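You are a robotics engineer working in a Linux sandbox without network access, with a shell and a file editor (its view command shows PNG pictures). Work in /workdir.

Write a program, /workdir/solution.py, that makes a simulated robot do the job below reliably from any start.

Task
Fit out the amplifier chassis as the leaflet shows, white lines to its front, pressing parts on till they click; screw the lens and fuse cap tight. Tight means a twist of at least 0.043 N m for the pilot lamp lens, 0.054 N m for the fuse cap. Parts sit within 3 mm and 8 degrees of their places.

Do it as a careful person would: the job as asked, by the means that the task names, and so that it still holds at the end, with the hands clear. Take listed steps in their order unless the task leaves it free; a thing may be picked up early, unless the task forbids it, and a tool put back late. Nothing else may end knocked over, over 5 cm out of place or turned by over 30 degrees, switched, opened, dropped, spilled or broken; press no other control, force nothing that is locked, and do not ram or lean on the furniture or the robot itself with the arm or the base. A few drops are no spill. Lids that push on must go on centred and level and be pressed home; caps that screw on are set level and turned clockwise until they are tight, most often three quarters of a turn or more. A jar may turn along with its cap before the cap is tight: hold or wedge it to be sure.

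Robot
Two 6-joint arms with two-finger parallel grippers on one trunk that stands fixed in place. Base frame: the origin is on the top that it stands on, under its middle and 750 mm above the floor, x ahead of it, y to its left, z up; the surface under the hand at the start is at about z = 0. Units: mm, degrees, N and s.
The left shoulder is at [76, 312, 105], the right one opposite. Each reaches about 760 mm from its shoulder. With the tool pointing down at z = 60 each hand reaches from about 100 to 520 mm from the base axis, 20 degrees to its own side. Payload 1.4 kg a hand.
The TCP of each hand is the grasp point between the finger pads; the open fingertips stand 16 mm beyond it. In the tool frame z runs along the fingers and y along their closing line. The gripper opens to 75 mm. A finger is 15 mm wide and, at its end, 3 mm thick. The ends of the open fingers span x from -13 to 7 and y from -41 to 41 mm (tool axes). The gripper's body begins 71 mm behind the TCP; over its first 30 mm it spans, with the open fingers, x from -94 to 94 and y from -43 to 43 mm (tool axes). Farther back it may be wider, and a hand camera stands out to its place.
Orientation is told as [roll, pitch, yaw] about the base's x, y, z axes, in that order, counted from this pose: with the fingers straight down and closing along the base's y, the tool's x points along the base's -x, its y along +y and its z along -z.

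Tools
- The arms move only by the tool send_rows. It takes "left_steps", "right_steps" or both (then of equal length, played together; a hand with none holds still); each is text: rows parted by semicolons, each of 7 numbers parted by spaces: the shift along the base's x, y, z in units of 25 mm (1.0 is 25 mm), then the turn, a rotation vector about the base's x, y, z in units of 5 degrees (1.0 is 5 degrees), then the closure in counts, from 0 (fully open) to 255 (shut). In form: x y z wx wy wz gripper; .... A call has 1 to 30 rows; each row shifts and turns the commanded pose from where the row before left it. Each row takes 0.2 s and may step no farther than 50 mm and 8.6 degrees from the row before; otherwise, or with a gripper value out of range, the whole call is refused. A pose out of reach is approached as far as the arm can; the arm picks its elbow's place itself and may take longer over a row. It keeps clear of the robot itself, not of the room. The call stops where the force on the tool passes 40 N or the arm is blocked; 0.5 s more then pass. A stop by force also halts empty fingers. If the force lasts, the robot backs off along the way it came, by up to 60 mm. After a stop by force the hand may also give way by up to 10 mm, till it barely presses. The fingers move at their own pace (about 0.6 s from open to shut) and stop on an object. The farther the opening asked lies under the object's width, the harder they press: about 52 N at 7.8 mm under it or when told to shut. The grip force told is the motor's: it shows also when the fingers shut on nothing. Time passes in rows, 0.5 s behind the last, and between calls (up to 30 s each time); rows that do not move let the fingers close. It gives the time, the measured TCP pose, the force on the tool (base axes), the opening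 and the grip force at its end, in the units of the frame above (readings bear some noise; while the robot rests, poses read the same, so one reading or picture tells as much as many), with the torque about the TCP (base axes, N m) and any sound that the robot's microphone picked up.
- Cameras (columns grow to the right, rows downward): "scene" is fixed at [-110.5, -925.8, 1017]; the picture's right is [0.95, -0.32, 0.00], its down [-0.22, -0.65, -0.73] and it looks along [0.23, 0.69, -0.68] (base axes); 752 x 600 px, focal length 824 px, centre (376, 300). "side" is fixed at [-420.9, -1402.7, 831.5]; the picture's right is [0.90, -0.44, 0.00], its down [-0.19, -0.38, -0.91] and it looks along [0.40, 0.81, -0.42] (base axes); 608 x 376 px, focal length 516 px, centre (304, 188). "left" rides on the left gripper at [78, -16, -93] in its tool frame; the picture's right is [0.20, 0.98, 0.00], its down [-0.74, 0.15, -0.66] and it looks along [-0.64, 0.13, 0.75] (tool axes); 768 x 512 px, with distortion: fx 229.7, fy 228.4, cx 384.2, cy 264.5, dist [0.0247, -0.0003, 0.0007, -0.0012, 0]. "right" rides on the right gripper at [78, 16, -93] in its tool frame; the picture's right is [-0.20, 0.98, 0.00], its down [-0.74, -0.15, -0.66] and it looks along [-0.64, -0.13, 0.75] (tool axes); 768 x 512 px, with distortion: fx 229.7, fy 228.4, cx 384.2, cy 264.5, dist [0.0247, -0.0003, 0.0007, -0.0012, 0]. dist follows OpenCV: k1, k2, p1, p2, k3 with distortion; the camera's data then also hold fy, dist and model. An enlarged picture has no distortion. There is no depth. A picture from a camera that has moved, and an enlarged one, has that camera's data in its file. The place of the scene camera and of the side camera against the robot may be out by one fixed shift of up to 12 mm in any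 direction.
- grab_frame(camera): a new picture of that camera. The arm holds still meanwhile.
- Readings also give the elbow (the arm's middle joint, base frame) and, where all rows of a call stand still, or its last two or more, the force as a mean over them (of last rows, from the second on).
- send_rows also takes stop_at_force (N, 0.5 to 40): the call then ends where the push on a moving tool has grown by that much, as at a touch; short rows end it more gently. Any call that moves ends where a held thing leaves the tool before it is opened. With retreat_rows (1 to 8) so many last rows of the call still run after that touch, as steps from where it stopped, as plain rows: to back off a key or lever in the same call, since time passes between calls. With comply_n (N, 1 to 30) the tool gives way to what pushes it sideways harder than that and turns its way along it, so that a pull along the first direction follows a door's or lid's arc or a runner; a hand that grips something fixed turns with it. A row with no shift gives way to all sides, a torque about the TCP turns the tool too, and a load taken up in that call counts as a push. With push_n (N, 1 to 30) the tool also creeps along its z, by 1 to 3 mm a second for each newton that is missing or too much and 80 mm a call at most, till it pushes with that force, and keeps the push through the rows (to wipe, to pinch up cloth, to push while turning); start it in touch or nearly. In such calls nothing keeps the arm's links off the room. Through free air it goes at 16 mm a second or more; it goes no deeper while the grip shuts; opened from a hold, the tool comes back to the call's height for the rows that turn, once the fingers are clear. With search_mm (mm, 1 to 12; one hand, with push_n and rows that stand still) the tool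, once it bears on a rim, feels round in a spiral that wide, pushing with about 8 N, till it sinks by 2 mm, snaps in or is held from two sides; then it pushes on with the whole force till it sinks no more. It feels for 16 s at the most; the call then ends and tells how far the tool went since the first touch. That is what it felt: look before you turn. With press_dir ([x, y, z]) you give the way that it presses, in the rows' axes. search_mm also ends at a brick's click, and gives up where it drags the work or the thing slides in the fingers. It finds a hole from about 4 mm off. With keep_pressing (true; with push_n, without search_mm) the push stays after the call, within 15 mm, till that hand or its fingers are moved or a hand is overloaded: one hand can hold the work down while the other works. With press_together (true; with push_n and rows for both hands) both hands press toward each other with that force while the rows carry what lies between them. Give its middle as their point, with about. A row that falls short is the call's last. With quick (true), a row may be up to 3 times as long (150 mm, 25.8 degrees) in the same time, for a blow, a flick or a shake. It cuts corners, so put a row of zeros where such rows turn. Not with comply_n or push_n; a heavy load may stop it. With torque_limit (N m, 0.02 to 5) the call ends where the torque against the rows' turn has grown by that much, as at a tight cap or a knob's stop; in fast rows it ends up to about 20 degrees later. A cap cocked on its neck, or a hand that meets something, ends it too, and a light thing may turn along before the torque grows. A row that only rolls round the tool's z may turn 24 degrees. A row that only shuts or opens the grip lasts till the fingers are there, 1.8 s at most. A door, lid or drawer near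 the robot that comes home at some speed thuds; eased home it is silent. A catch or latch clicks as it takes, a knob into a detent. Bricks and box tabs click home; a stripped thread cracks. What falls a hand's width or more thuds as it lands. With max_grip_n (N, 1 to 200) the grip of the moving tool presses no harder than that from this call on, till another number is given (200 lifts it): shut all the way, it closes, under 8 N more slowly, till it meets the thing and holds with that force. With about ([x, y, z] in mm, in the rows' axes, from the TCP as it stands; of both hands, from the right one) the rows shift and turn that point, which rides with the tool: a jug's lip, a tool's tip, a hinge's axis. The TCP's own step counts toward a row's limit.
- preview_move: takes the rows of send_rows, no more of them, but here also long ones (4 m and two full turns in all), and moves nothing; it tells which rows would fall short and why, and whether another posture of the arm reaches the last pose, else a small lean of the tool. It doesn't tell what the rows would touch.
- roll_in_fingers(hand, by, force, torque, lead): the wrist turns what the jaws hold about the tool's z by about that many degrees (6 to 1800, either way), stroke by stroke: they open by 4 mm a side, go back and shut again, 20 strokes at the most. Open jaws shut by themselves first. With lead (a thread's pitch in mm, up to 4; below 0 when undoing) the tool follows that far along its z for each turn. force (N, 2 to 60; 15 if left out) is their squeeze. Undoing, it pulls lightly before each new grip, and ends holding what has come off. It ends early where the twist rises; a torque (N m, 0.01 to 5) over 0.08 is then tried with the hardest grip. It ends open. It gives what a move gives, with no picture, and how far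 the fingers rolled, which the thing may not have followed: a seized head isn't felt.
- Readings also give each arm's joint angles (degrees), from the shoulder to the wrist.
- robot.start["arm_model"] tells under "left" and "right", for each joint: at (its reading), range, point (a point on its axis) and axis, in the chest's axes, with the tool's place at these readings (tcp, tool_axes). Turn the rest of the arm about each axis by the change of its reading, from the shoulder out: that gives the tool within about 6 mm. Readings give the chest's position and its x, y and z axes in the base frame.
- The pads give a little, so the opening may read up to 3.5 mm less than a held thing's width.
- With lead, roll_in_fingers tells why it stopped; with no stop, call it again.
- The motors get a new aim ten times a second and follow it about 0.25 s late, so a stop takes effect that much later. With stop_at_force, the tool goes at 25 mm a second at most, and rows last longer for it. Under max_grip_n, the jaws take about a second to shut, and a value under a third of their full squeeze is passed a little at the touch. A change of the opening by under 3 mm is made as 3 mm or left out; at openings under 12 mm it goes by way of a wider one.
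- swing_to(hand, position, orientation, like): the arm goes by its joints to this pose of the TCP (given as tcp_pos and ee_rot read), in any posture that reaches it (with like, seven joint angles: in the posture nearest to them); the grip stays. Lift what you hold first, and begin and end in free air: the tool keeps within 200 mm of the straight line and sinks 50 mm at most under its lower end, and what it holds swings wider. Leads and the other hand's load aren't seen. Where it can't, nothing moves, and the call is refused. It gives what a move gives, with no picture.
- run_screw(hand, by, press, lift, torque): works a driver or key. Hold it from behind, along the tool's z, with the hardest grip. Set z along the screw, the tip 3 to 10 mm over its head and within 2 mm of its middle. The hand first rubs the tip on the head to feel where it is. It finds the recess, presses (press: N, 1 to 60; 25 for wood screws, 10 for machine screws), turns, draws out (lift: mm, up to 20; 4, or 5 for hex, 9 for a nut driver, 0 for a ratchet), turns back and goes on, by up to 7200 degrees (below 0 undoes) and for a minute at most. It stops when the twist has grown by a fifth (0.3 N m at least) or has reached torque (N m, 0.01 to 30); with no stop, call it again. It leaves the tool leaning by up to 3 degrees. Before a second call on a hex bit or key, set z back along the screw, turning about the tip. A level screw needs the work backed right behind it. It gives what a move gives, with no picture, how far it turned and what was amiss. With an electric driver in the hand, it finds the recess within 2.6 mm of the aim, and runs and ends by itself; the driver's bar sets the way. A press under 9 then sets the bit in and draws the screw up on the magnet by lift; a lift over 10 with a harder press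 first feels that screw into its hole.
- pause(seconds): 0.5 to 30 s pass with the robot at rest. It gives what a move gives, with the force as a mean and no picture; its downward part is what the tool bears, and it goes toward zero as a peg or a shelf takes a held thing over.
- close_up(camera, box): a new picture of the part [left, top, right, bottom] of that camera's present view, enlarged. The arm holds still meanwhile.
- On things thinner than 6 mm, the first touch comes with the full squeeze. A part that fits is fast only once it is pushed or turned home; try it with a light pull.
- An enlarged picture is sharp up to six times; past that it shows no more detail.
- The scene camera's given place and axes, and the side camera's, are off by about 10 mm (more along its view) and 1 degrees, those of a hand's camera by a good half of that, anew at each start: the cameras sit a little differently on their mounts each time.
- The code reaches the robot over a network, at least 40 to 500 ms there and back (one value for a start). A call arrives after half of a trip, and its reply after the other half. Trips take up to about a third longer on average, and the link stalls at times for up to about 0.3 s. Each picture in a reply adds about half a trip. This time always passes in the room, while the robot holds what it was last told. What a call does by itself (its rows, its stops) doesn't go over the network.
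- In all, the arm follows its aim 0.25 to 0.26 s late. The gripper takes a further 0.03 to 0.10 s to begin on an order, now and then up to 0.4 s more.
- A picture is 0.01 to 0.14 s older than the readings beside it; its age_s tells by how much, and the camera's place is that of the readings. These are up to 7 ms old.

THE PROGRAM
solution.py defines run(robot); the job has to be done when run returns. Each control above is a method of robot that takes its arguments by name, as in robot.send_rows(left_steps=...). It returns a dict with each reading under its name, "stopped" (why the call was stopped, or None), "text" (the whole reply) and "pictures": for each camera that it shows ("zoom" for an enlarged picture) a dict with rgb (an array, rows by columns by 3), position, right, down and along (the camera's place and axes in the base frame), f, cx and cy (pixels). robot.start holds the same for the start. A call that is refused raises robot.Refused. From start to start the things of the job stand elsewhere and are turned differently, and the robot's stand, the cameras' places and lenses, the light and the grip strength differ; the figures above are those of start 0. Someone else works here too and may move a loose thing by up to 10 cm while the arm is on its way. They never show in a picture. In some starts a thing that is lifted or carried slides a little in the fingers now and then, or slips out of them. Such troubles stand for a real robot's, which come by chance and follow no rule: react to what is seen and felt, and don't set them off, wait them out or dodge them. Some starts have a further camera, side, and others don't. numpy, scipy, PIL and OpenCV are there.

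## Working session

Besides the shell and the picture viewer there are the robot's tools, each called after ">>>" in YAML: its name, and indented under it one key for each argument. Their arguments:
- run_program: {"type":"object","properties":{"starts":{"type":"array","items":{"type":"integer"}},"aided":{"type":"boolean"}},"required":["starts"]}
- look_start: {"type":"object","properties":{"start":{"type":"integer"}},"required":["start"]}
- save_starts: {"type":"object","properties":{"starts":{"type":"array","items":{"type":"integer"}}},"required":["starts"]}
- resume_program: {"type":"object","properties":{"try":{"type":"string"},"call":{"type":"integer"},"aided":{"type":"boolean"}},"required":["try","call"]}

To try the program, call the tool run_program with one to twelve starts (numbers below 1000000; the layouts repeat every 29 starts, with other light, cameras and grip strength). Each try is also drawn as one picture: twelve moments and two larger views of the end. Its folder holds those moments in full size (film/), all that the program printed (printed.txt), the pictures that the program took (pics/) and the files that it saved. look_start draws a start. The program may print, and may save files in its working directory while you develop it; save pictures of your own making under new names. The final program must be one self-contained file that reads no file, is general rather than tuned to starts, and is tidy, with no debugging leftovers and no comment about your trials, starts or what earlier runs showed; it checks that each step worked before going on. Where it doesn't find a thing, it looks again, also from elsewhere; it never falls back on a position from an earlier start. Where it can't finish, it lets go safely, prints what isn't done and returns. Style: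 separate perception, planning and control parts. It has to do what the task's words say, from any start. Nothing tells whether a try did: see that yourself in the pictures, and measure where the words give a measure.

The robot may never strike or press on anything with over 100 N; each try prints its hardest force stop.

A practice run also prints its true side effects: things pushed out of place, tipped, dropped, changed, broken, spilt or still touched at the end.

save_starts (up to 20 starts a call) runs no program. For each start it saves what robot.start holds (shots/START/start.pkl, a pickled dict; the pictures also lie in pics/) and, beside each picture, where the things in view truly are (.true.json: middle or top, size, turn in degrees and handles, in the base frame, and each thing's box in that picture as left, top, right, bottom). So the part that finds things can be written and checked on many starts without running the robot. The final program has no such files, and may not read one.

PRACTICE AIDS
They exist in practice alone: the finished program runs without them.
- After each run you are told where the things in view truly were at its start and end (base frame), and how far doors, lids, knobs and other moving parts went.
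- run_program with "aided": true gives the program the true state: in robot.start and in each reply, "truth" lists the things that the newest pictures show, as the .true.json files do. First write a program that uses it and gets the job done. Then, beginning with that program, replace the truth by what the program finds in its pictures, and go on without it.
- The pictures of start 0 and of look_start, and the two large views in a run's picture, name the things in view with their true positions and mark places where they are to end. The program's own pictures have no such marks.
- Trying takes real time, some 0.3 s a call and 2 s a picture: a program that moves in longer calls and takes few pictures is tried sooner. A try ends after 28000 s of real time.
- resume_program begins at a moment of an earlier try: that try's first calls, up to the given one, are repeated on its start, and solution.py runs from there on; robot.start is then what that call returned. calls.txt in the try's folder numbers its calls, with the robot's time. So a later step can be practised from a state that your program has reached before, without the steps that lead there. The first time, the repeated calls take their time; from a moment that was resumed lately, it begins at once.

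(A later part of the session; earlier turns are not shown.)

```bash
cd /workdir; cat src/a1_geometry.py src/a2_bench.py src/a3_parts.py
```

```text
import functools
import math

import cv2
import numpy as np
from scipy import ndimage
from scipy.optimize import least_squares
from scipy.spatial.transform import Rotation

# ======================================================================================
# Geometry. Lengths are in mm, angles in degrees; a pose is a 4 x 4 matrix.
# ======================================================================================

EX, EY, EZ = np.eye(3)
TOOL_DOWN = np.diag([-1.0, 1.0, -1.0])


def vec(*values):
    return np.array(values, float)


def unit(v):
    v = np.asarray(v, float)
    return v / (np.linalg.norm(v, axis=-1, keepdims=True) + 1e-12)


def norm(v):
    return float(np.linalg.norm(v))


def cross(a, b):
    return vec(a[1] * b[2] - a[2] * b[1], a[2] * b[0] - a[0] * b[2], a[0] * b[1] - a[1] * b[0])


def wrap(angle):
    return (angle + 180.0) % 360.0 - 180.0


def heading(v):
    return math.degrees(math.atan2(v[1], v[0]))


def level(angle):
    """The horizontal unit vector with this heading."""
    return vec(math.cos(math.radians(angle)), math.sin(math.radians(angle)), 0.0)


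def angle_between(a, b):
    return math.degrees(math.acos(np.clip(unit(a) @ unit(b), -1.0, 1.0)))


def rot(rotation_vector):
    return cv2.Rodrigues(np.radians(np.asarray(rotation_vector, float)))[0]


def rotvec(R):
    return Rotation.from_matrix(R[:3, :3]).as_rotvec(degrees=True)


def align(a, b):
    """The smallest rotation that takes direction a to direction b."""
    axis = cross(unit(a), unit(b))
    return rot(unit(axis) * angle_between(a, b))


def pose(R=np.eye(3), p=(0.0, 0.0, 0.0)):
    T = np.eye(4)
    T[:3, :3], T[:3, 3] = R, p
    return T


def inv(T):
    return pose(T[:3, :3].T, -T[:3, :3].T @ T[:3, 3])


def apply(T, points):
    return np.asarray(points, float) @ T[:3, :3].T + T[:3, 3]


def shifted(T, shift):
    return pose(T[:3, :3], T[:3, 3] + shift)


def turned(T, rotation_vector, about):
    R = rot(rotation_vector)
    return pose(R @ T[:3, :3], about + R @ (T[:3, 3] - about))


def blend(A, B, share):
    R = rot(share * rotvec(B[:3, :3] @ A[:3, :3].T)) @ A[:3, :3]
    return pose(R, A[:3, 3] + share * (B[:3, 3] - A[:3, 3]))


def pose_gap(A, B):
    """The distance and the angle between two poses."""
    return norm(A[:3, 3] - B[:3, 3]), norm(rotvec(A[:3, :3] @ B[:3, :3].T))


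def frame_on_axis(axis, front=EX):
    """A rotation whose z is the axis and whose x lies toward front."""
    z = unit(axis)
    if abs(z @ unit(front)) > 0.99:
        front = EY if abs(z[1]) < 0.9 else EZ
    y = unit(cross(z, front))
    return np.column_stack([cross(y, z), y, z])


# ======================================================================================
# Arm kinematics. The joints are swing, shoulder, elbow, wrist pitch, wrist yaw and roll,
# all with the right arm's signs and with the wrist yaw counted from straight.
# ======================================================================================


class Kinematics:
    SHOULDER_OUT = 20.0
    UPPER_ARM = 264.0
    FOREARM = 252.24
    FOREARM_BEND = 13.76
    WRIST = 74.0
    HAND = vec(44.0, 0.0, 166.3)
    HAND_WEIGHT_AT = vec(-35.0, 0.0, -95.0)

    def __init__(self, model, chest):
        self.sign = model["axis"][0][2]
        self.sign_of_side = 1 if model["point"][0][1] > 0 else -1
        self.base = vec(*model["point"][0][:2], 0.0) + vec(0.0, 0.0, chest[2])
        ends = np.array([self.from_reading([r[k] for r in model["range"]]) for k in (0, 1)])
        self.low, self.high = ends.min(0), ends.max(0)

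    def from_reading(self, a):
        s = self.sign
        return vec(s * a[0], a[1], a[3], a[4], s * (a[5] - 90.0), s * a[6])

    def chain(self, q):
        """The shoulder, elbow, wrist and hand root as points, and the tool's pose."""
        out = level(q[0])
        side = vec(-out[1], out[0], 0.0)

        def way(pitch):
            return out * math.sin(math.radians(pitch)) + EZ * math.cos(math.radians(pitch))

        shoulder = self.base + self.SHOULDER_OUT * out
        elbow = shoulder + self.UPPER_ARM * way(q[1])
        wrist = elbow + self.FOREARM * way(q[1] + q[2] - self.FOREARM_BEND)
        z = way(q[1] + q[2] + q[3])
        root = wrist + self.WRIST * z
        R = np.column_stack([cross(side, z), side, z]) @ rot(EX * q[4]) @ rot(EZ * q[5])
        return np.array([shoulder, elbow, wrist, root]), pose(R, root + R @ self.HAND)

    def forward(self, q):
        return self.chain(q)[1]

    def loads(self, q):
        """The lever, in units of 100 mm, that the hand's weight has about each joint."""
        (shoulder, elbow, wrist, root), T = self.chain(q)
        side = level(q[0] + 90.0)
        axes = np.array([EZ, side, side, side, cross(side, unit(root - wrist)), T[:3, 2]])
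        arms = apply(T, self.HAND_WEIGHT_AT) - np.array([shoulder, shoulder, elbow, wrist, root, root])
        return (arms[:, 0] * axes[:, 1] - arms[:, 1] * axes[:, 0]) / 100.0

    def inverse(self, T):
        """The joints for a tool pose, whatever their limits; None out of reach."""
        R = T[:3, :3]
        root = T[:3, 3] - R @ self.HAND - self.base
        swing = heading(root)
        out = level(swing)
        side = vec(-out[1], out[0], 0.0)
        z = R[:, 2]
        yaw = -math.degrees(math.asin(max(-1.0, min(1.0, z @ side))))
        pitch = math.atan2(z @ out, z[2]) % (2 * math.pi)
        r = root @ out - self.WRIST * math.sin(pitch) - self.SHOULDER_OUT
        h = root[2] - self.WRIST * math.cos(pitch)
        a, b = self.UPPER_ARM, self.FOREARM
        c = (r * r + h * h - a * a - b * b) / (2 * a * b)
        if abs(c) > 0.995:
            return None
        bend = math.acos(c)
        shoulder = math.degrees(math.atan2(r, h) - math.atan2(b * math.sin(bend), a + b * c))
        elbow = math.degrees(bend) + self.FOREARM_BEND
        x = out * math.cos(pitch) - EZ * math.sin(pitch)
        roll = math.degrees(math.atan2(-x @ R[:, 1], x @ R[:, 0]))
        return vec(swing, shoulder, elbow, math.degrees(pitch) - shoulder - elbow, yaw, roll)

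    def margin(self, q):
        """How far the joints stay from their limits."""
        return -99.0 if q is None else float(min((q - self.low).min(), (self.high - q).min()))


def pose_from_reading(position, roll_pitch_yaw):
    R = Rotation.from_euler("xyz", roll_pitch_yaw, degrees=True).as_matrix()
    return pose(R @ TOOL_DOWN, position)


# ======================================================================================
# The workplace. All places are in the bench frame: its origin is on the table under the
# middle of the chassis, x points to the chassis's back, y to its left and z up. Where the
# bench stands against the robot is found anew at each start.
# ======================================================================================

MAT_TOP, CHASSIS_TOP = 9.0, 59.0
MAT = (-125.0, 92.0, -456.0, 456.0)
CHASSIS = (-85.0, 85.0, -200.0, 200.0)
STRIP = (-83.4, -37.6, -197.0, 197.0)
BIG_RACK, BIG_RACK_TOP = (52.0, 92.0, 228.0, 449.0), 24.6
SMALL_RACK, SMALL_RACK_TOP = (-4.8, 27.2, 232.0, 372.0), 21.2
BIG_HOLES = [vec(72.1, 251.0 + 58.0 * i, BIG_RACK_TOP) for i in range(4)]
SMALL_HOLES = [vec(11.2, 252.0 + 50.0 * i, SMALL_RACK_TOP) for i in range(3)]
FUSE_STAND = vec(-42.4, 247.4, 21.0)
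OCTAL_SOCKETS = [vec(51, 140, 73), vec(51, 78, 73), vec(51, 16, 73), vec(-5, -4, 73)]
NOVAL_SOCKETS = [vec(-3, 165, 67.2), vec(-3, 113, 67.2), vec(-3, 61, 67.2)]
SHAFTS = [vec(-59, 165 - 48 * i, 72) for i in range(5)]
PILOT_STUD = vec(-59, -95, 68)
FUSE_HOLDER = vec(-59, -160, 79)


class Solid:
    """A box or, if round, a cylinder along its z; T is the pose of its middle."""

    def __init__(self, T, half, round=False, material="other"):
        self.T, self.half, self.round, self.material = T, vec(*half), round, material


def block(outline, top, bottom=-50.0, material="other"):
    x0, x1, y0, y1 = outline
    middle = ((x0 + x1) / 2, (y0 + y1) / 2, (top + bottom) / 2)
    return Solid(pose(p=middle), ((x1 - x0) / 2, (y1 - y0) / 2, (top - bottom) / 2), False, material)


def rod(a, b, radius):
    return Solid(pose(frame_on_axis(b - a), (a + b) / 2), (radius, radius, norm(b - a) / 2), True)


def post(top, radius):
    return rod(top * (1, 1, 0), top, radius)


def floors():
    """The table, and the board with the mat on it."""
    return [block((-900, 900, -1200, 1200), 0.0, material="table"), block(MAT, MAT_TOP, material="mat"),
            block(np.add(MAT, (-3, 3, -3, 3)), MAT_TOP - 1.5, material="wood")]


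def fixtures():
    solids = [block(CHASSIS, CHASSIS_TOP, material="steel"), block(STRIP, CHASSIS_TOP + 0.3, material="strip"),
              block(BIG_RACK, BIG_RACK_TOP, material="wood"), block(SMALL_RACK, SMALL_RACK_TOP, material="wood"),
              block(FUSE_STAND[[0, 0, 1, 1]] + (-12, 12, -12, 12), FUSE_STAND[2], material="wood"),
              block((14, 72, -100, -40), 110.0), block((5, 80, -192, -110), 128.0),
              post(PILOT_STUD, 6.0), post(FUSE_HOLDER, 6.7)]
    solids += [post(p, 16.3) for p in OCTAL_SOCKETS] + [post(p, 10.6) for p in NOVAL_SOCKETS]
    return solids + [post(p, 3.2) for p in SHAFTS]


def furniture():
    leaflet = Solid(pose(rot(EY * 20), (150, 0, 0)) @ pose(p=(30, 0, 150)), (30, 210, 170))
    return [leaflet,
            block((141, 190, 395, 475), 40.0, 33.0), block((186, 330, 374, 491), 90.0),  # label printer, its tray
            block((205, 330, 268, 348), 120.0),  # stapler
            block((56, 122, 527, 720), 28.0), block((118, 330, 527, 720), 52.0),  # scale
            block((-74, 40, 544, 700), 80.0),  # carton
            block((100, 215, -402, -227), 42.0), block((215, 330, -402, -227), 70.0),  # calculator
            block((118, 330, -700, -445), 32.0),  # tray
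            block((330, 500, -900, 900), 900.0)]  # wall


class Room:
    """A set of solids that tells distances and lines of sight."""

    def __init__(self, solids):
        self.solids = list(solids)
        inverse = np.array([inv(s.T) for s in self.solids])
        self.R = inverse[:, :3, :3].transpose(2, 1, 0).reshape(3, -1)
        self.p = inverse[:, :3, 3].T
        self.half = np.array([s.half for s in self.solids]).T
        self.round = np.array([s.round for s in self.solids])

    def _local(self, points):
        return (points @ self.R).reshape(len(points), 3, -1) + self.p

    def distances(self, points):
        """The signed distance of each point (rows) from each solid (columns)."""
        c = np.abs(self._local(points))
        x = np.where(self.round, np.hypot(c[:, 0], c[:, 1]), c[:, 0]) - self.half[0]
        y = np.where(self.round, x, c[:, 1] - self.half[1])
        z = c[:, 2] - self.half[2]
        outside = np.maximum(x, 0) ** 2 + np.maximum(y, 0) ** 2 * ~self.round + np.maximum(z, 0) ** 2
        return np.sqrt(outside) + np.minimum(np.maximum(np.maximum(x, y), z), 0)

    def _entries(self, starts, ways, shrink):
        """Where along each way (rows) it enters each solid (columns), taken as a box; infinite if it does not."""
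        a = self._local(starts).astype(np.float32)
        d = (ways @ self.R).reshape(len(ways), 3, -1).astype(np.float32) + 1e-9
        half = np.maximum(self.half - shrink, 0.1).astype(np.float32)
        half[:2] *= np.where(self.round, 0.9, 1.0)
        t0, t1 = (-half - a) / d, (half - a) / d
        enter, leave = np.minimum(t0, t1).max(1), np.maximum(t0, t1).min(1)
        return np.where((enter < leave) & (leave > 0), enter, np.inf)

    def hides(self, eye, points):
        """Whether a solid stands between the eye and each point."""
        return self._entries(points, eye - points, 1.0).min(1) < 1

    def cast(self, starts, ways):
        """Which solid each ray meets first, and how far along its way."""
        entries = self._entries(starts, ways, 0.0)
        return entries.argmin(1), entries.min(1)


# ======================================================================================
# The parts. Each is round about its own z, which starts at its foot; its x points to its
# white line, if it has one.
# ======================================================================================


class Kind:
    """outline: (height, radius, material) corners from the middle of the foot round to the middle of the top.

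    glass: the clear bulb's ends and radius. line: the white line's stretches, as pairs of (height, radius)."""

    def __init__(self, name, count, outline, glass=None, line=()):
        self.name, self.count, self.outline, self.glass, self.line = name, count, outline, glass, line
        self.length = outline[-1][0]
        self.radius = max([r for _, r, _ in outline] + [glass[2] if glass else 0.0])
        self.pins = max([(0.0, 0.0)] + [(h, r) for h, r, material in outline if material == "pins"])


def octal_tube(name, count, base, top):
    outline = [(0, 9.5, "pins"), (12, 9.5, "pins"), (12, 16, base), (32.5, 16, base), (32.5, 10.5, base),
               (36, 10.5, "anode"), (36, 13.2, "mica"), (37, 13.2, "mica"), (37, 10.5, "mica"), (top - 8, 10.5, "anode"),
               (top - 8, 14.2, "mirror"), (top - 3.5, 10.5, "mirror"), (top, 0, "mirror")]
    return Kind(name, count, outline, (32.5, top - 8, 14.2), [((14, 16.4), (30, 16.4))])


def knob(name, count, colour):
    outline = [(0, 3.3, "hole"), (0, 11.7, colour), (2.5, 11.7, colour), (2.5, 9.6, colour), (17, 9.4, colour), (18, 8.5, colour), (18, 0, colour)]
    return Kind(name, count, outline, line=[((18.2, 2.5), (18.2, 8.3)), ((5, 9.8), (16, 9.6))])


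POWER = octal_tube("power tube", 2, "black", 77)
RECTIFIER = octal_tube("rectifier", 1, "red", 87)
CAPACITOR = Kind("capacitor", 1, [(0, 9.5, "pins"), (12, 9.5, "pins"), (12, 16.2, "black"), (66, 16.2, "blue"),
                                  (66, 15, "blue"), (68, 15, "metal"), (68, 0, "metal")],
                 line=[((16, 16.5), (63, 16.5)), ((68.2, 6), (68.2, 14))])
PREAMP = Kind("preamp tube", 3, [(0, 6, "pins"), (7.5, 6, "pins"), (11.5, 7, "anode"), (11.5, 9.3, "mica"), (12.5, 9.3, "mica"),
                                 (12.5, 7, "mica"), (49, 7, "anode"), (49, 10.1, "mirror"), (53, 7.5, "mirror"), (56, 0, "mirror")],
              (7.5, 49, 10.1))
SHIELD = Kind("shield", 3, [(0, 12.8, "black"), (60.5, 12.8, "steel"), (63, 12.6, "metal"),
                            (63, 4.5, "metal"), (63, 0, "hole")])
FUSE = Kind("fuse", 1, [(0, 3.1, "metal"), (7, 3.1, "steel"), (25, 3, "mica"), (32, 3.1, "steel"), (32, 0, "metal")])
LENS = Kind("pilot lamp lens", 1, [(0, 9.2, "mirror"), (8, 9.2, "mirror"), (8, 7.5, "metal"), (12, 6.3, "amber"),
                                   (15, 3.5, "amber"), (15, 0, "amber")])
CAP = Kind("fuse cap", 1, [(0, 10.4, "black"), (25, 10.4, "black"), (25, 0, "black")])
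BLACK_KNOB = knob("black knob", 3, "black")
RED_KNOB = knob("red knob", 2, "red")


class Part:
    def __init__(self, kind, T, score=0.0):
        self.kind, self.T, self.score = kind, T, score

    @property
    def axis(self):
        return self.T[:3, 2]

    @property
    def tilt(self):
        return angle_between(self.axis, EZ)

    def at(self, height):
        return self.T[:3, 3] + height * self.axis

    @property
    def middle(self):
        return self.at(self.kind.length / 2)

    def bands(self):
        pins, radius = self.kind.pins
        return [(0.0, pins, radius)] * (pins > 0) + [(pins, self.kind.length, self.kind.radius)]

    def solids(self):
        return [rod(self.at(low), self.at(high), radius) for low, high, radius in self.bands()]

    def balls(self):
        """Balls (x, y, z, radius) that roughly fill the part."""
        balls = []
        for low, high, radius in self.bands():
            r = min(radius, (high - low) / 2)
            rim = [(radius - r) * self.T[:3, :3] @ level(a) for a in range(0, 360, 60 if r < radius else 360)]
            for z in np.linspace(low + 0.7 * r, high - 0.7 * r, math.ceil((high - low) / (1.2 * r))):
                balls += [(*(self.at(z) + out), r) for out in rim]
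        return np.array(balls)


def placed(kind, middle, axis, front=EX, score=0.0):
    return Part(kind, pose(frame_on_axis(axis, front), middle - unit(axis) * kind.length / 2), score)
```

```bash
cd /workdir; cat src/b_view.py src/c_register.py
```

```text
# ======================================================================================
# Perception: pictures
# ======================================================================================


class View:
    """A picture with its lens and the pose T of its camera."""

    def __init__(self, picture, T=None):
        self.rgb = np.ascontiguousarray(picture["rgb"], np.uint8)
        self.past_fingers = EZ
        self.height, self.width = self.rgb.shape[:2]
        self.f = vec(picture["f"], picture.get("fy", picture["f"]))
        self.centre = vec(picture["cx"], picture["cy"])
        self.dist = np.asarray(picture.get("dist", np.zeros(5)), float)
        axes = np.column_stack([picture["right"], picture["down"], picture["along"]])
        self.T = pose(Rotation.from_matrix(axes).as_matrix(), picture["position"]) if T is None else T

    @property
    def eye(self):
        return self.T[:3, 3]

    def blurred(self, sigma=0.7):
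        return cv2.GaussianBlur(self.rgb.astype(np.float32), (0, 0), sigma)

    def _distort(self, n):
        if not self.dist.any():
            return n
        k1, k2, p1, p2 = self.dist[:4]
        x, y = n[..., 0], n[..., 1]
        r2 = np.minimum(x * x + y * y, 9.0)
        radial = 1 + k1 * r2 + k2 * r2 * r2
        return np.stack([x * radial + 2 * p1 * x * y + p2 * (r2 + 2 * x * x),
                         y * radial + 2 * p2 * x * y + p1 * (r2 + 2 * y * y)], -1)

    def project(self, points, T=None):
        T = self.T if T is None else T
        return self.pixels_of((np.asarray(points, float) - T[:3, 3]) @ T[:3, :3])

    def pixels_of(self, c):
        """The pixels of points given in the camera's own axes."""
        return self._distort(c[..., :2] / np.maximum(c[..., 2:], 1e-3)) * self.f + self.centre

    def shows(self, points, border=2):
        """Whether the points lie in the picture, and clear of the hand's own fingers."""
        c = (np.asarray(points, float) - self.eye) @ self.T[:3, :3]
        return self.inside(self.pixels_of(c), border) & (c[..., 2] > 20) & (c @ self.past_fingers > 0)

    def rays(self, pixels):
        wanted = (np.asarray(pixels, float) - self.centre) / self.f
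        n = wanted.copy()
        for _ in range(6):
            n += wanted - self._distort(n)
        return unit(np.concatenate([n, np.ones_like(n[..., :1])], -1)) @ self.T[:3, :3].T

    def on_plane(self, pixels, z):
        d = self.rays(pixels)
        return self.eye + d * ((z - self.eye[2]) / np.minimum(d[..., 2:], -1e-3))

    def inside(self, pixels, border=2):
        x, y = pixels[..., 0], pixels[..., 1]
        return (x > border) & (y > border) & (x < self.width - 1 - border) & (y < self.height - 1 - border)

    @staticmethod
    def sample(pixels, image):
        flat = np.clip(np.asarray(pixels).reshape(-1, 2), -9999, 9999).astype(np.float32) - 0.5
        rows = -(-len(flat) // 4096)
        grid = np.resize(flat, (rows, 4096, 2)) if rows > 1 else flat[None]
        got = cv2.remap(image, grid, None, cv2.INTER_LINEAR, borderMode=cv2.BORDER_REPLICATE)
        return got.reshape((-1,) + image.shape[2:])[:len(flat)].reshape(pixels.shape[:-1] + image.shape[2:])


# ======================================================================================
# Perception: where a camera stands, from the edges of the chassis, the racks and the mat
# ======================================================================================

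BRIGHTER = unit(vec(1, 1, 1))


class Edges:
    """Points on edges, each with its tangent and the change of colour across it."""

    def __init__(self, points, tangents, colours):
        self.points, self.tangents = points, unit(tangents)
        self.colours = np.broadcast_to(unit(colours), points.shape)

    def __len__(self):
        return len(self.points)

    def __getitem__(self, chosen):
        return Edges(self.points[chosen], self.tangents[chosen], self.colours[chosen])

    @staticmethod
    def joined(parts):
        return Edges(*[np.concatenate([getattr(e, name) for e in parts]) for name in ("points", "tangents", "colours")])

    @staticmethod
    def circle(centre, radius, outward, count=20):
        a = np.linspace(0, 2 * math.pi, count, endpoint=False)
        u = np.column_stack([np.cos(a), np.sin(a), 0 * a])
        return Edges(centre + radius * u, np.cross(EZ, u), outward)

    @staticmethod
    def line(corners, rightward, spacing):
        parts = []
        for a, b in zip(corners[:-1], corners[1:]):
            count = max(1, round(norm(b - a) / spacing))
            points = a + np.outer((np.arange(count) + 0.5) / count, b - a)
            parts.append(Edges(points, np.tile(b - a, (count, 1)), rightward))
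        return Edges.joined(parts)

    @staticmethod
    def rectangle(outline, z, outward, spacing):
        x0, x1, y0, y1 = outline
        corners = [vec(x, y, z) for x, y in ((x0, y0), (x1, y0), (x1, y1), (x0, y1), (x0, y0))]
        return Edges.line(corners, outward, spacing)

    def in_picture(self, view, T=None):
        """The edges' pixels and their normals there."""
        pixels = view.project(self.points, T)
        t = unit(view.project(self.points + 0.1 * self.tangents, T) - pixels)
        return pixels, np.column_stack([-t[:, 1], t[:, 0]])


def bench_edges():
    wood = vec(1, 0.7, 0.3)
    parts = [Edges.rectangle(STRIP, CHASSIS_TOP + 0.4, vec(-0.6, 1, 1), 7),
             Edges.rectangle(MAT, MAT_TOP, vec(1, 0.3, -0.8), 9),
             Edges.rectangle(BIG_RACK, BIG_RACK_TOP + 0.3, -wood, 8),
             Edges.rectangle(SMALL_RACK, SMALL_RACK_TOP + 0.3, -wood, 7),
             Edges.circle(FUSE_HOLDER + 0.3 * EZ, 3.6, BRIGHTER, 10),
             Edges.circle(FUSE_HOLDER + 0.3 * EZ, 6.7, vec(1, 0.1, 0.1), 12)]
    ends = Edges.rectangle(CHASSIS, CHASSIS_TOP + 0.4, -BRIGHTER, 8)
    parts.append(ends[np.abs(ends.tangents[:, 0]) > 0.5])
    for p in OCTAL_SOCKETS:
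        parts += [Edges.circle(p + 0.3 * EZ, 10.2, vec(1, 0.6, 0.5)), Edges.circle(p + 0.3 * EZ, 16.3, vec(0, 1, 1))]
    for p in NOVAL_SOCKETS:
        parts += [Edges.circle(p + 0.3 * EZ, 6.5, BRIGHTER, 16), Edges.circle(p + 0.3 * EZ, 10.6, -BRIGHTER, 16)]
    parts += [Edges.circle(p + 0.3 * EZ, 11.0, BRIGHTER, 16) for p in BIG_HOLES]
    parts += [Edges.circle(p + 0.3 * EZ, 7.3, BRIGHTER, 14) for p in SMALL_HOLES]
    return Edges.joined(parts)


def nudged(T, change):
    """T shifted by the first three numbers and turned about its own axes by the last three."""
    return pose(T[:3, :3] @ rot(change[3:]), T[:3, 3] + change[:3])


def nudge_between(A, B):
    return np.concatenate([B[:3, 3] - A[:3, 3], cv2.Rodrigues(A[:3, :3].T @ B[:3, :3])[0].ravel() * 180 / math.pi])


def project_nudged(view, points, changes):
    """The pixels of the points for many small changes of the camera's pose."""
    R = view.T[:3, :3] @ Rotation.from_rotvec(changes[:, 3:], degrees=True).as_matrix()
    return view.pixels_of((points - view.eye - changes[:, None, :3]) @ R)


def best_guess(score, spread, first=2000, rounds=6, draws=400):
    """The vector near zero that scores best, by drawing ever closer round the best so far.

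    spread is a square root of the covariance to begin with."""
    random = np.random.default_rng(0)
    guesses = random.normal(size=(first, len(spread))) @ spread.T
    guesses[0], kept = 0, draws // 20
    for step in range(rounds + 1):
        scores = np.concatenate([score(guesses[i:i + 210]) for i in range(0, len(guesses), 210)])
        best = guesses[np.argsort(-scores)[:kept]]
        noise = random.normal(size=(draws, len(spread))) @ spread.T * 0.55 ** (step + 1)
        guesses = np.concatenate([best, best[random.integers(0, kept, draws)] + noise])
    return best[0], float(scores.max())


def slopes(view, blur):
    """The picture's relative change per pixel along its rows and its columns, as six channels."""
    smooth = view.blurred(blur) + 12.0
    return [cv2.Sobel(smooth, -1, dx, 1 - dx) / (8 * smooth) for dx in (1, 0)]


def edge_strength(view, gradient, pixels, normals, colours):
    across = view.sample(pixels, gradient[0]) * normals[:, :1] + view.sample(pixels, gradient[1]) * normals[:, 1:]
    return np.sum(across * colours, -1) * view.inside(pixels)


def nearest_edges(view, pixels, normals, colours, reach):
    """How far along each normal the edge truly lies, and how strong it is."""
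    steps = np.arange(-reach - 1.5, reach + 1.51, 0.5)
    profile = view.sample(pixels[:, None] + steps[:, None] * normals[:, None], view.blurred())
    profile = np.einsum("nkc,nc->nk", profile, colours / (profile.mean(1) + 12.0))
    slope, steps = profile[:, 2:] - profile[:, :-2], steps[1:-1]
    k = np.argmax((slope * np.exp(-0.5 * (steps / reach) ** 2))[:, 1:-1], 1) + 1
    before, peak, after = (slope[np.arange(len(k)), k + d] for d in (-1, 0, 1))
    between = np.clip(0.5 * (before - after) / np.minimum(before - 2 * peak + after, -1e-6), -1, 1)
    return steps[k] + 0.5 * between, peak * (peak >= before) * (peak >= after)


def edges_in_sight(view, edges, room):
    rise = unit(view.eye - edges.points)[:, 2]
    edges = edges[view.shows(edges.points, 4) & (rise > 0.45)]
    return edges[~room.hides(view.eye, edges.points)] if len(edges) else edges


def search_colours(view, spread):
    """Moves the camera to where the red strip and the blue mat fit the picture best."""
    grid = np.stack(np.meshgrid(np.arange(10.0, view.width, 13), np.arange(4.0, 200, 7)), -1).reshape(-1, 2)
    r, g, b = np.log(view.sample(grid, view.blurred()) + 8.0).T
    red, blue = np.clip((r - g - 0.35) * 4, -1, 1), np.clip((b - r - 0.22) * 5, -1, 1)
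    rays = view.rays(grid) @ view.T[:3, :3]

    def score(changes):
        d = rays @ (view.T[:3, :3] @ Rotation.from_rotvec(changes[:, 3:], degrees=True).as_matrix()).transpose(0, 2, 1)
        eye = view.eye + changes[:, None, :3]

        def hits(outline, z):
            p = eye + d * ((z - eye[..., 2:]) / np.minimum(d[..., 2:], -0.05))
            return (p[..., 0] > outline[0]) & (p[..., 0] < outline[1]) & (p[..., 1] > outline[2]) & (p[..., 1] < outline[3])

        mat = hits(MAT, MAT_TOP) & ~hits(CHASSIS, CHASSIS_TOP) & ~hits(CHASSIS, MAT_TOP)
        mat &= ~hits(BIG_RACK, BIG_RACK_TOP) & ~hits(SMALL_RACK, SMALL_RACK_TOP)
        return (2 * hits(STRIP, CHASSIS_TOP) @ red + mat @ blue) / len(grid)

    view.T = nudged(view.T, best_guess(score, spread, 3000, 7)[0])


def search_edges(view, edges, spread):
    """Moves the camera to where the edges fit the picture best."""
    gradient, normals = slopes(view, 1.8), edges.in_picture(view)[1]

    def score(changes):
        strength = edge_strength(view, gradient, project_nudged(view, edges.points, changes), normals, edges.colours)
        return np.tanh(strength / 0.08).mean(1)

    view.T = nudged(view.T, best_guess(score, spread)[0])


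def fit_edges(view, edges, covariance, reaches):
    """Refines the camera's pose, starting from one with this covariance.

    Gives the information that the picture holds about the pose, and the share of edges that fit."""
    start, change, prior = view.T, np.zeros(6), np.linalg.inv(covariance)
    for reach in reaches:
        pixels, normals = edges.in_picture(view)
        offset, strength = nearest_edges(view, pixels, normals, edges.colours, reach)
        J = np.sum((project_nudged(view, edges.points, 0.01 * np.eye(6)) - pixels) * normals, -1).T / 0.01
        step = np.zeros(6)
        for _ in range(6):
            weight = (strength > 0.06) / (1 + ((offset - J @ step) / (reach / 5)) ** 2) / 0.7 ** 2
            information = J.T @ (J * weight[:, None])
            step = np.linalg.solve(information + prior, J.T @ (weight * offset) - prior @ change)
        change += step
        view.T = nudged(start, change)
    return information, float(np.mean((strength > 0.06) & (np.abs(offset - J @ step) < 0.8)))


# ======================================================================================
# Perception: where each hand truly is. The joints' zeros, their sag, the arm's foot and the
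# camera's mount are all a little off; pictures of the bench and of the fingertips tell how.
# ======================================================================================

CAMERA_AT = vec(78.0, 0.0, -93.0)
FINGERTIP = vec(7.0, 1.8, 15.0)
FINGER_OUTLINE = np.array([(-4, 0, 12.4), (-1.6, 0, 13.9), (6, 0, 14), (7.3, 0.6, 14.3), FINGERTIP, (7, 3, 14),
                           (7, 3.5, 11.8), (7, 4.4, 7), (7, 5.5, -0.3), (7, 6.3, -4.7)])


class Shot:
    """What is known of a hand picture: the joints, and the lens's pose on the tool as told."""

    def __init__(self, joints, play, lens):
        self.joints, self.play, self.lens = joints, play, lens
        self.T = self.weight = None


class ArmModel:
    """Takes joint readings to the true poses of the tool and its camera in the bench frame."""

    ZERO, SAG, PLAY, FOOT, MOUNT = slice(0, 6), slice(6, 12), 12, slice(13, 19), slice(19, 25)
    SPREAD = vec(2, 2, 2, 2.5, 2.5, 4, 0.01, 0.15, 0.2, 0.5, 0.8, 0.8, 0.15, 40, 100, 5, 0.8, 0.8, 3, 4, 4, 4, 0.6, 0.6, 0.6)
    SCATTER = np.diag(vec(0.3, 0.3, 0.3, 0.08, 0.08, 0.08) ** 2)

    def __init__(self, kinematics, bench):
        self.kinematics, self.bench = kinematics, bench
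        self.x, self.covariance = np.zeros(len(self.SPREAD)), np.diag(self.SPREAD ** 2)
        self.shots, self.tips = [], []

    def _foot(self, x):
        base = self.kinematics.base
        return pose(rot(x[self.FOOT][3:]), base - self.bench + x[self.FOOT][:3]) @ pose(p=-base)

    def _mount(self, x):
        return nudged(pose(p=CAMERA_AT), x[self.MOUNT]) @ pose(p=-CAMERA_AT)

    def _errors(self, q, play, x):
        errors = x[self.ZERO] + x[self.SAG] * self.kinematics.loads(q)
        errors[0] -= x[self.PLAY] * play
        return errors

    def chain(self, q, play=0.0, x=None):
        x = self.x if x is None else x
        points, T = self.kinematics.chain(q + self._errors(q, play, x))
        foot = self._foot(x)
        return apply(foot, points), foot @ T

    def tool(self, q, play=0.0):
        return self.chain(q, play)[1]

    def joints(self, T, play=0.0):
        """The readings at which the tool truly has this pose; None out of reach."""
        q = self.kinematics.inverse(inv(self._foot(self.x)) @ T)
        return None if q is None else q - self._errors(q - self.x[self.ZERO], play, self.x)

    def lens(self, shot):
        """The true pose of a picture's lens in the tool frame."""
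        return self._mount(self.x) @ shot.lens

    def camera(self, shot, x=None):
        x = self.x if x is None else x
        return self.chain(shot.joints, shot.play, x)[1] @ self._mount(x) @ shot.lens

    def doubt(self, shot):
        """The covariance of the camera's pose as it is reckoned from the joints."""
        T = self.camera(shot)
        J = np.array([nudge_between(T, self.camera(shot, self.x + 0.01 * e)) for e in np.eye(len(self.x))]).T / 0.01
        return J @ self.covariance @ J.T + self.SCATTER

    def learn_view(self, shot, T, information):
        shot.T = T
        shot.weight = np.linalg.cholesky(np.linalg.inv(np.linalg.inv(information + 1e-4 * np.eye(6)) + self.SCATTER)).T
        self.shots.append(shot)
        self._fit()

    def learn_tips(self, lens, directions, points):
        """Takes the directions, in the lens's axes, in which these points of the tool were seen."""
        self.tips = [(lens, d, p) for d, p in zip(directions, points)]
        self._fit()

    def _misfit(self, x):
        parts = [s.weight @ nudge_between(s.T, self.camera(s, x)) for s in self.shots]
        for lens, direction, point in self.tips:
            parts.append((unit(apply(inv(self._mount(x) @ lens), point)) - direction) / 0.0015)
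        return np.concatenate(parts)

    def _fit(self):
        prior = np.diag(self.SPREAD ** -2.0)
        for _ in range(4):
            misfit = self._misfit(self.x)
            J = np.array([self._misfit(self.x + 0.01 * e) - misfit for e in np.eye(len(self.x))]).T / 0.01
            step = np.zeros(len(self.x))
            for _ in range(5):
                weight = 1 / np.sqrt(1 + ((misfit + J @ step) / 2) ** 2)
                self.covariance = np.linalg.inv(J.T @ (J * weight[:, None]) + prior)
                step = -self.covariance @ (J.T @ (weight * misfit) + prior @ self.x)
            self.x = self.x + step
            if np.abs(step / self.SPREAD).max() < 0.1:
                break


def locate_camera(model, shot, view, edges, room):
    """Finds the camera's pose from the bench's edges and lets the arm's model learn from it."""
    doubt = model.doubt(shot)
    view.T = model.camera(shot)
    if math.sqrt(doubt[1, 1]) > 30:
        search_colours(view, np.linalg.cholesky(doubt))
        doubt = np.diag(vec(3, 3, 4, 1, 1, 1) ** 2)
    seen = edges_in_sight(view, edges, room)
    fewest = 20 if np.trace(doubt) < 6 else 40
    if len(seen) < fewest:
        return False
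    middle = seen.points.mean(0)[None]
    sway = project_nudged(view, middle, np.linalg.cholesky(doubt).T) - view.project(middle)
    if norm(sway) > 2.0:
        search_edges(view, seen, 1.5 * np.linalg.cholesky(doubt))
        seen = edges_in_sight(view, edges, room)
    information, share = fit_edges(view, seen, 25 * doubt, (4, 3, 2, 2))
    view.share, view.count = share, len(seen)
    if share < 0.45 or share * len(seen) < fewest:
        view.T = model.camera(shot)
        return False
    model.learn_view(shot, view.T, information)
    view.T = model.camera(shot)
    fit_edges(view, seen, 4 * model.SCATTER, (2, 2))
    return True


def locate_fingertips(model, views, gap):
    """Finds the open fingers' outlines in pictures that share one lens, and lets the model learn from them."""
    view, shot = views[0], views[0].shot
    gradients = [slopes(v, 1.2) for v in views]
    outlines = [(FINGER_OUTLINE + EY * gap / 2) * (1, side, 1) for side in (1, -1)]
    fingers = [Edges.line(outline[::-side], BRIGHTER, 0.7) for outline, side in zip(outlines, (1, -1))]

    def score(edges, T, shifts):
        pixels, normals = edges.in_picture(view, T)
        strength = np.array([edge_strength(view, g, pixels + shifts[:, None], normals, edges.colours) for g in gradients])
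        return np.sqrt(np.maximum(np.tanh(strength / 0.08).mean(0), 0) + 0.01).mean(1)

    for reach in (80, 6):
        T, steps = model.lens(shot), np.arange(-reach, reach + 1, 2.0)
        shifts = np.stack(np.meshgrid(steps, steps), -1).reshape(-1, 2)
        maps = [np.array([score(edges, T, row) for row in np.split(shifts, len(steps))]) for edges in fingers]
        middle = shifts[np.argmax(sum(ndimage.maximum_filter(m, (9, 15)) for m in maps) + 0.1 * sum(maps))]
        near = np.all(np.abs(shifts - middle) <= (15, 9), 1)
        directions = []
        for edges, outline, fits in zip(fingers, outlines, maps):
            rough = shifts[np.argmax(fits.ravel() * near)]
            fine, fit = best_guess(lambda s: score(edges, T, rough + s), 1.5 * np.eye(2), 200, 2)
            if fit < 0.5:
                return False
            directions.append(view.rays(view.project(outline[4], T) + rough + fine) @ view.T[:3, :3])
        model.learn_tips(shot.lens, directions, [outline[4] for outline in outlines])
    return True
```

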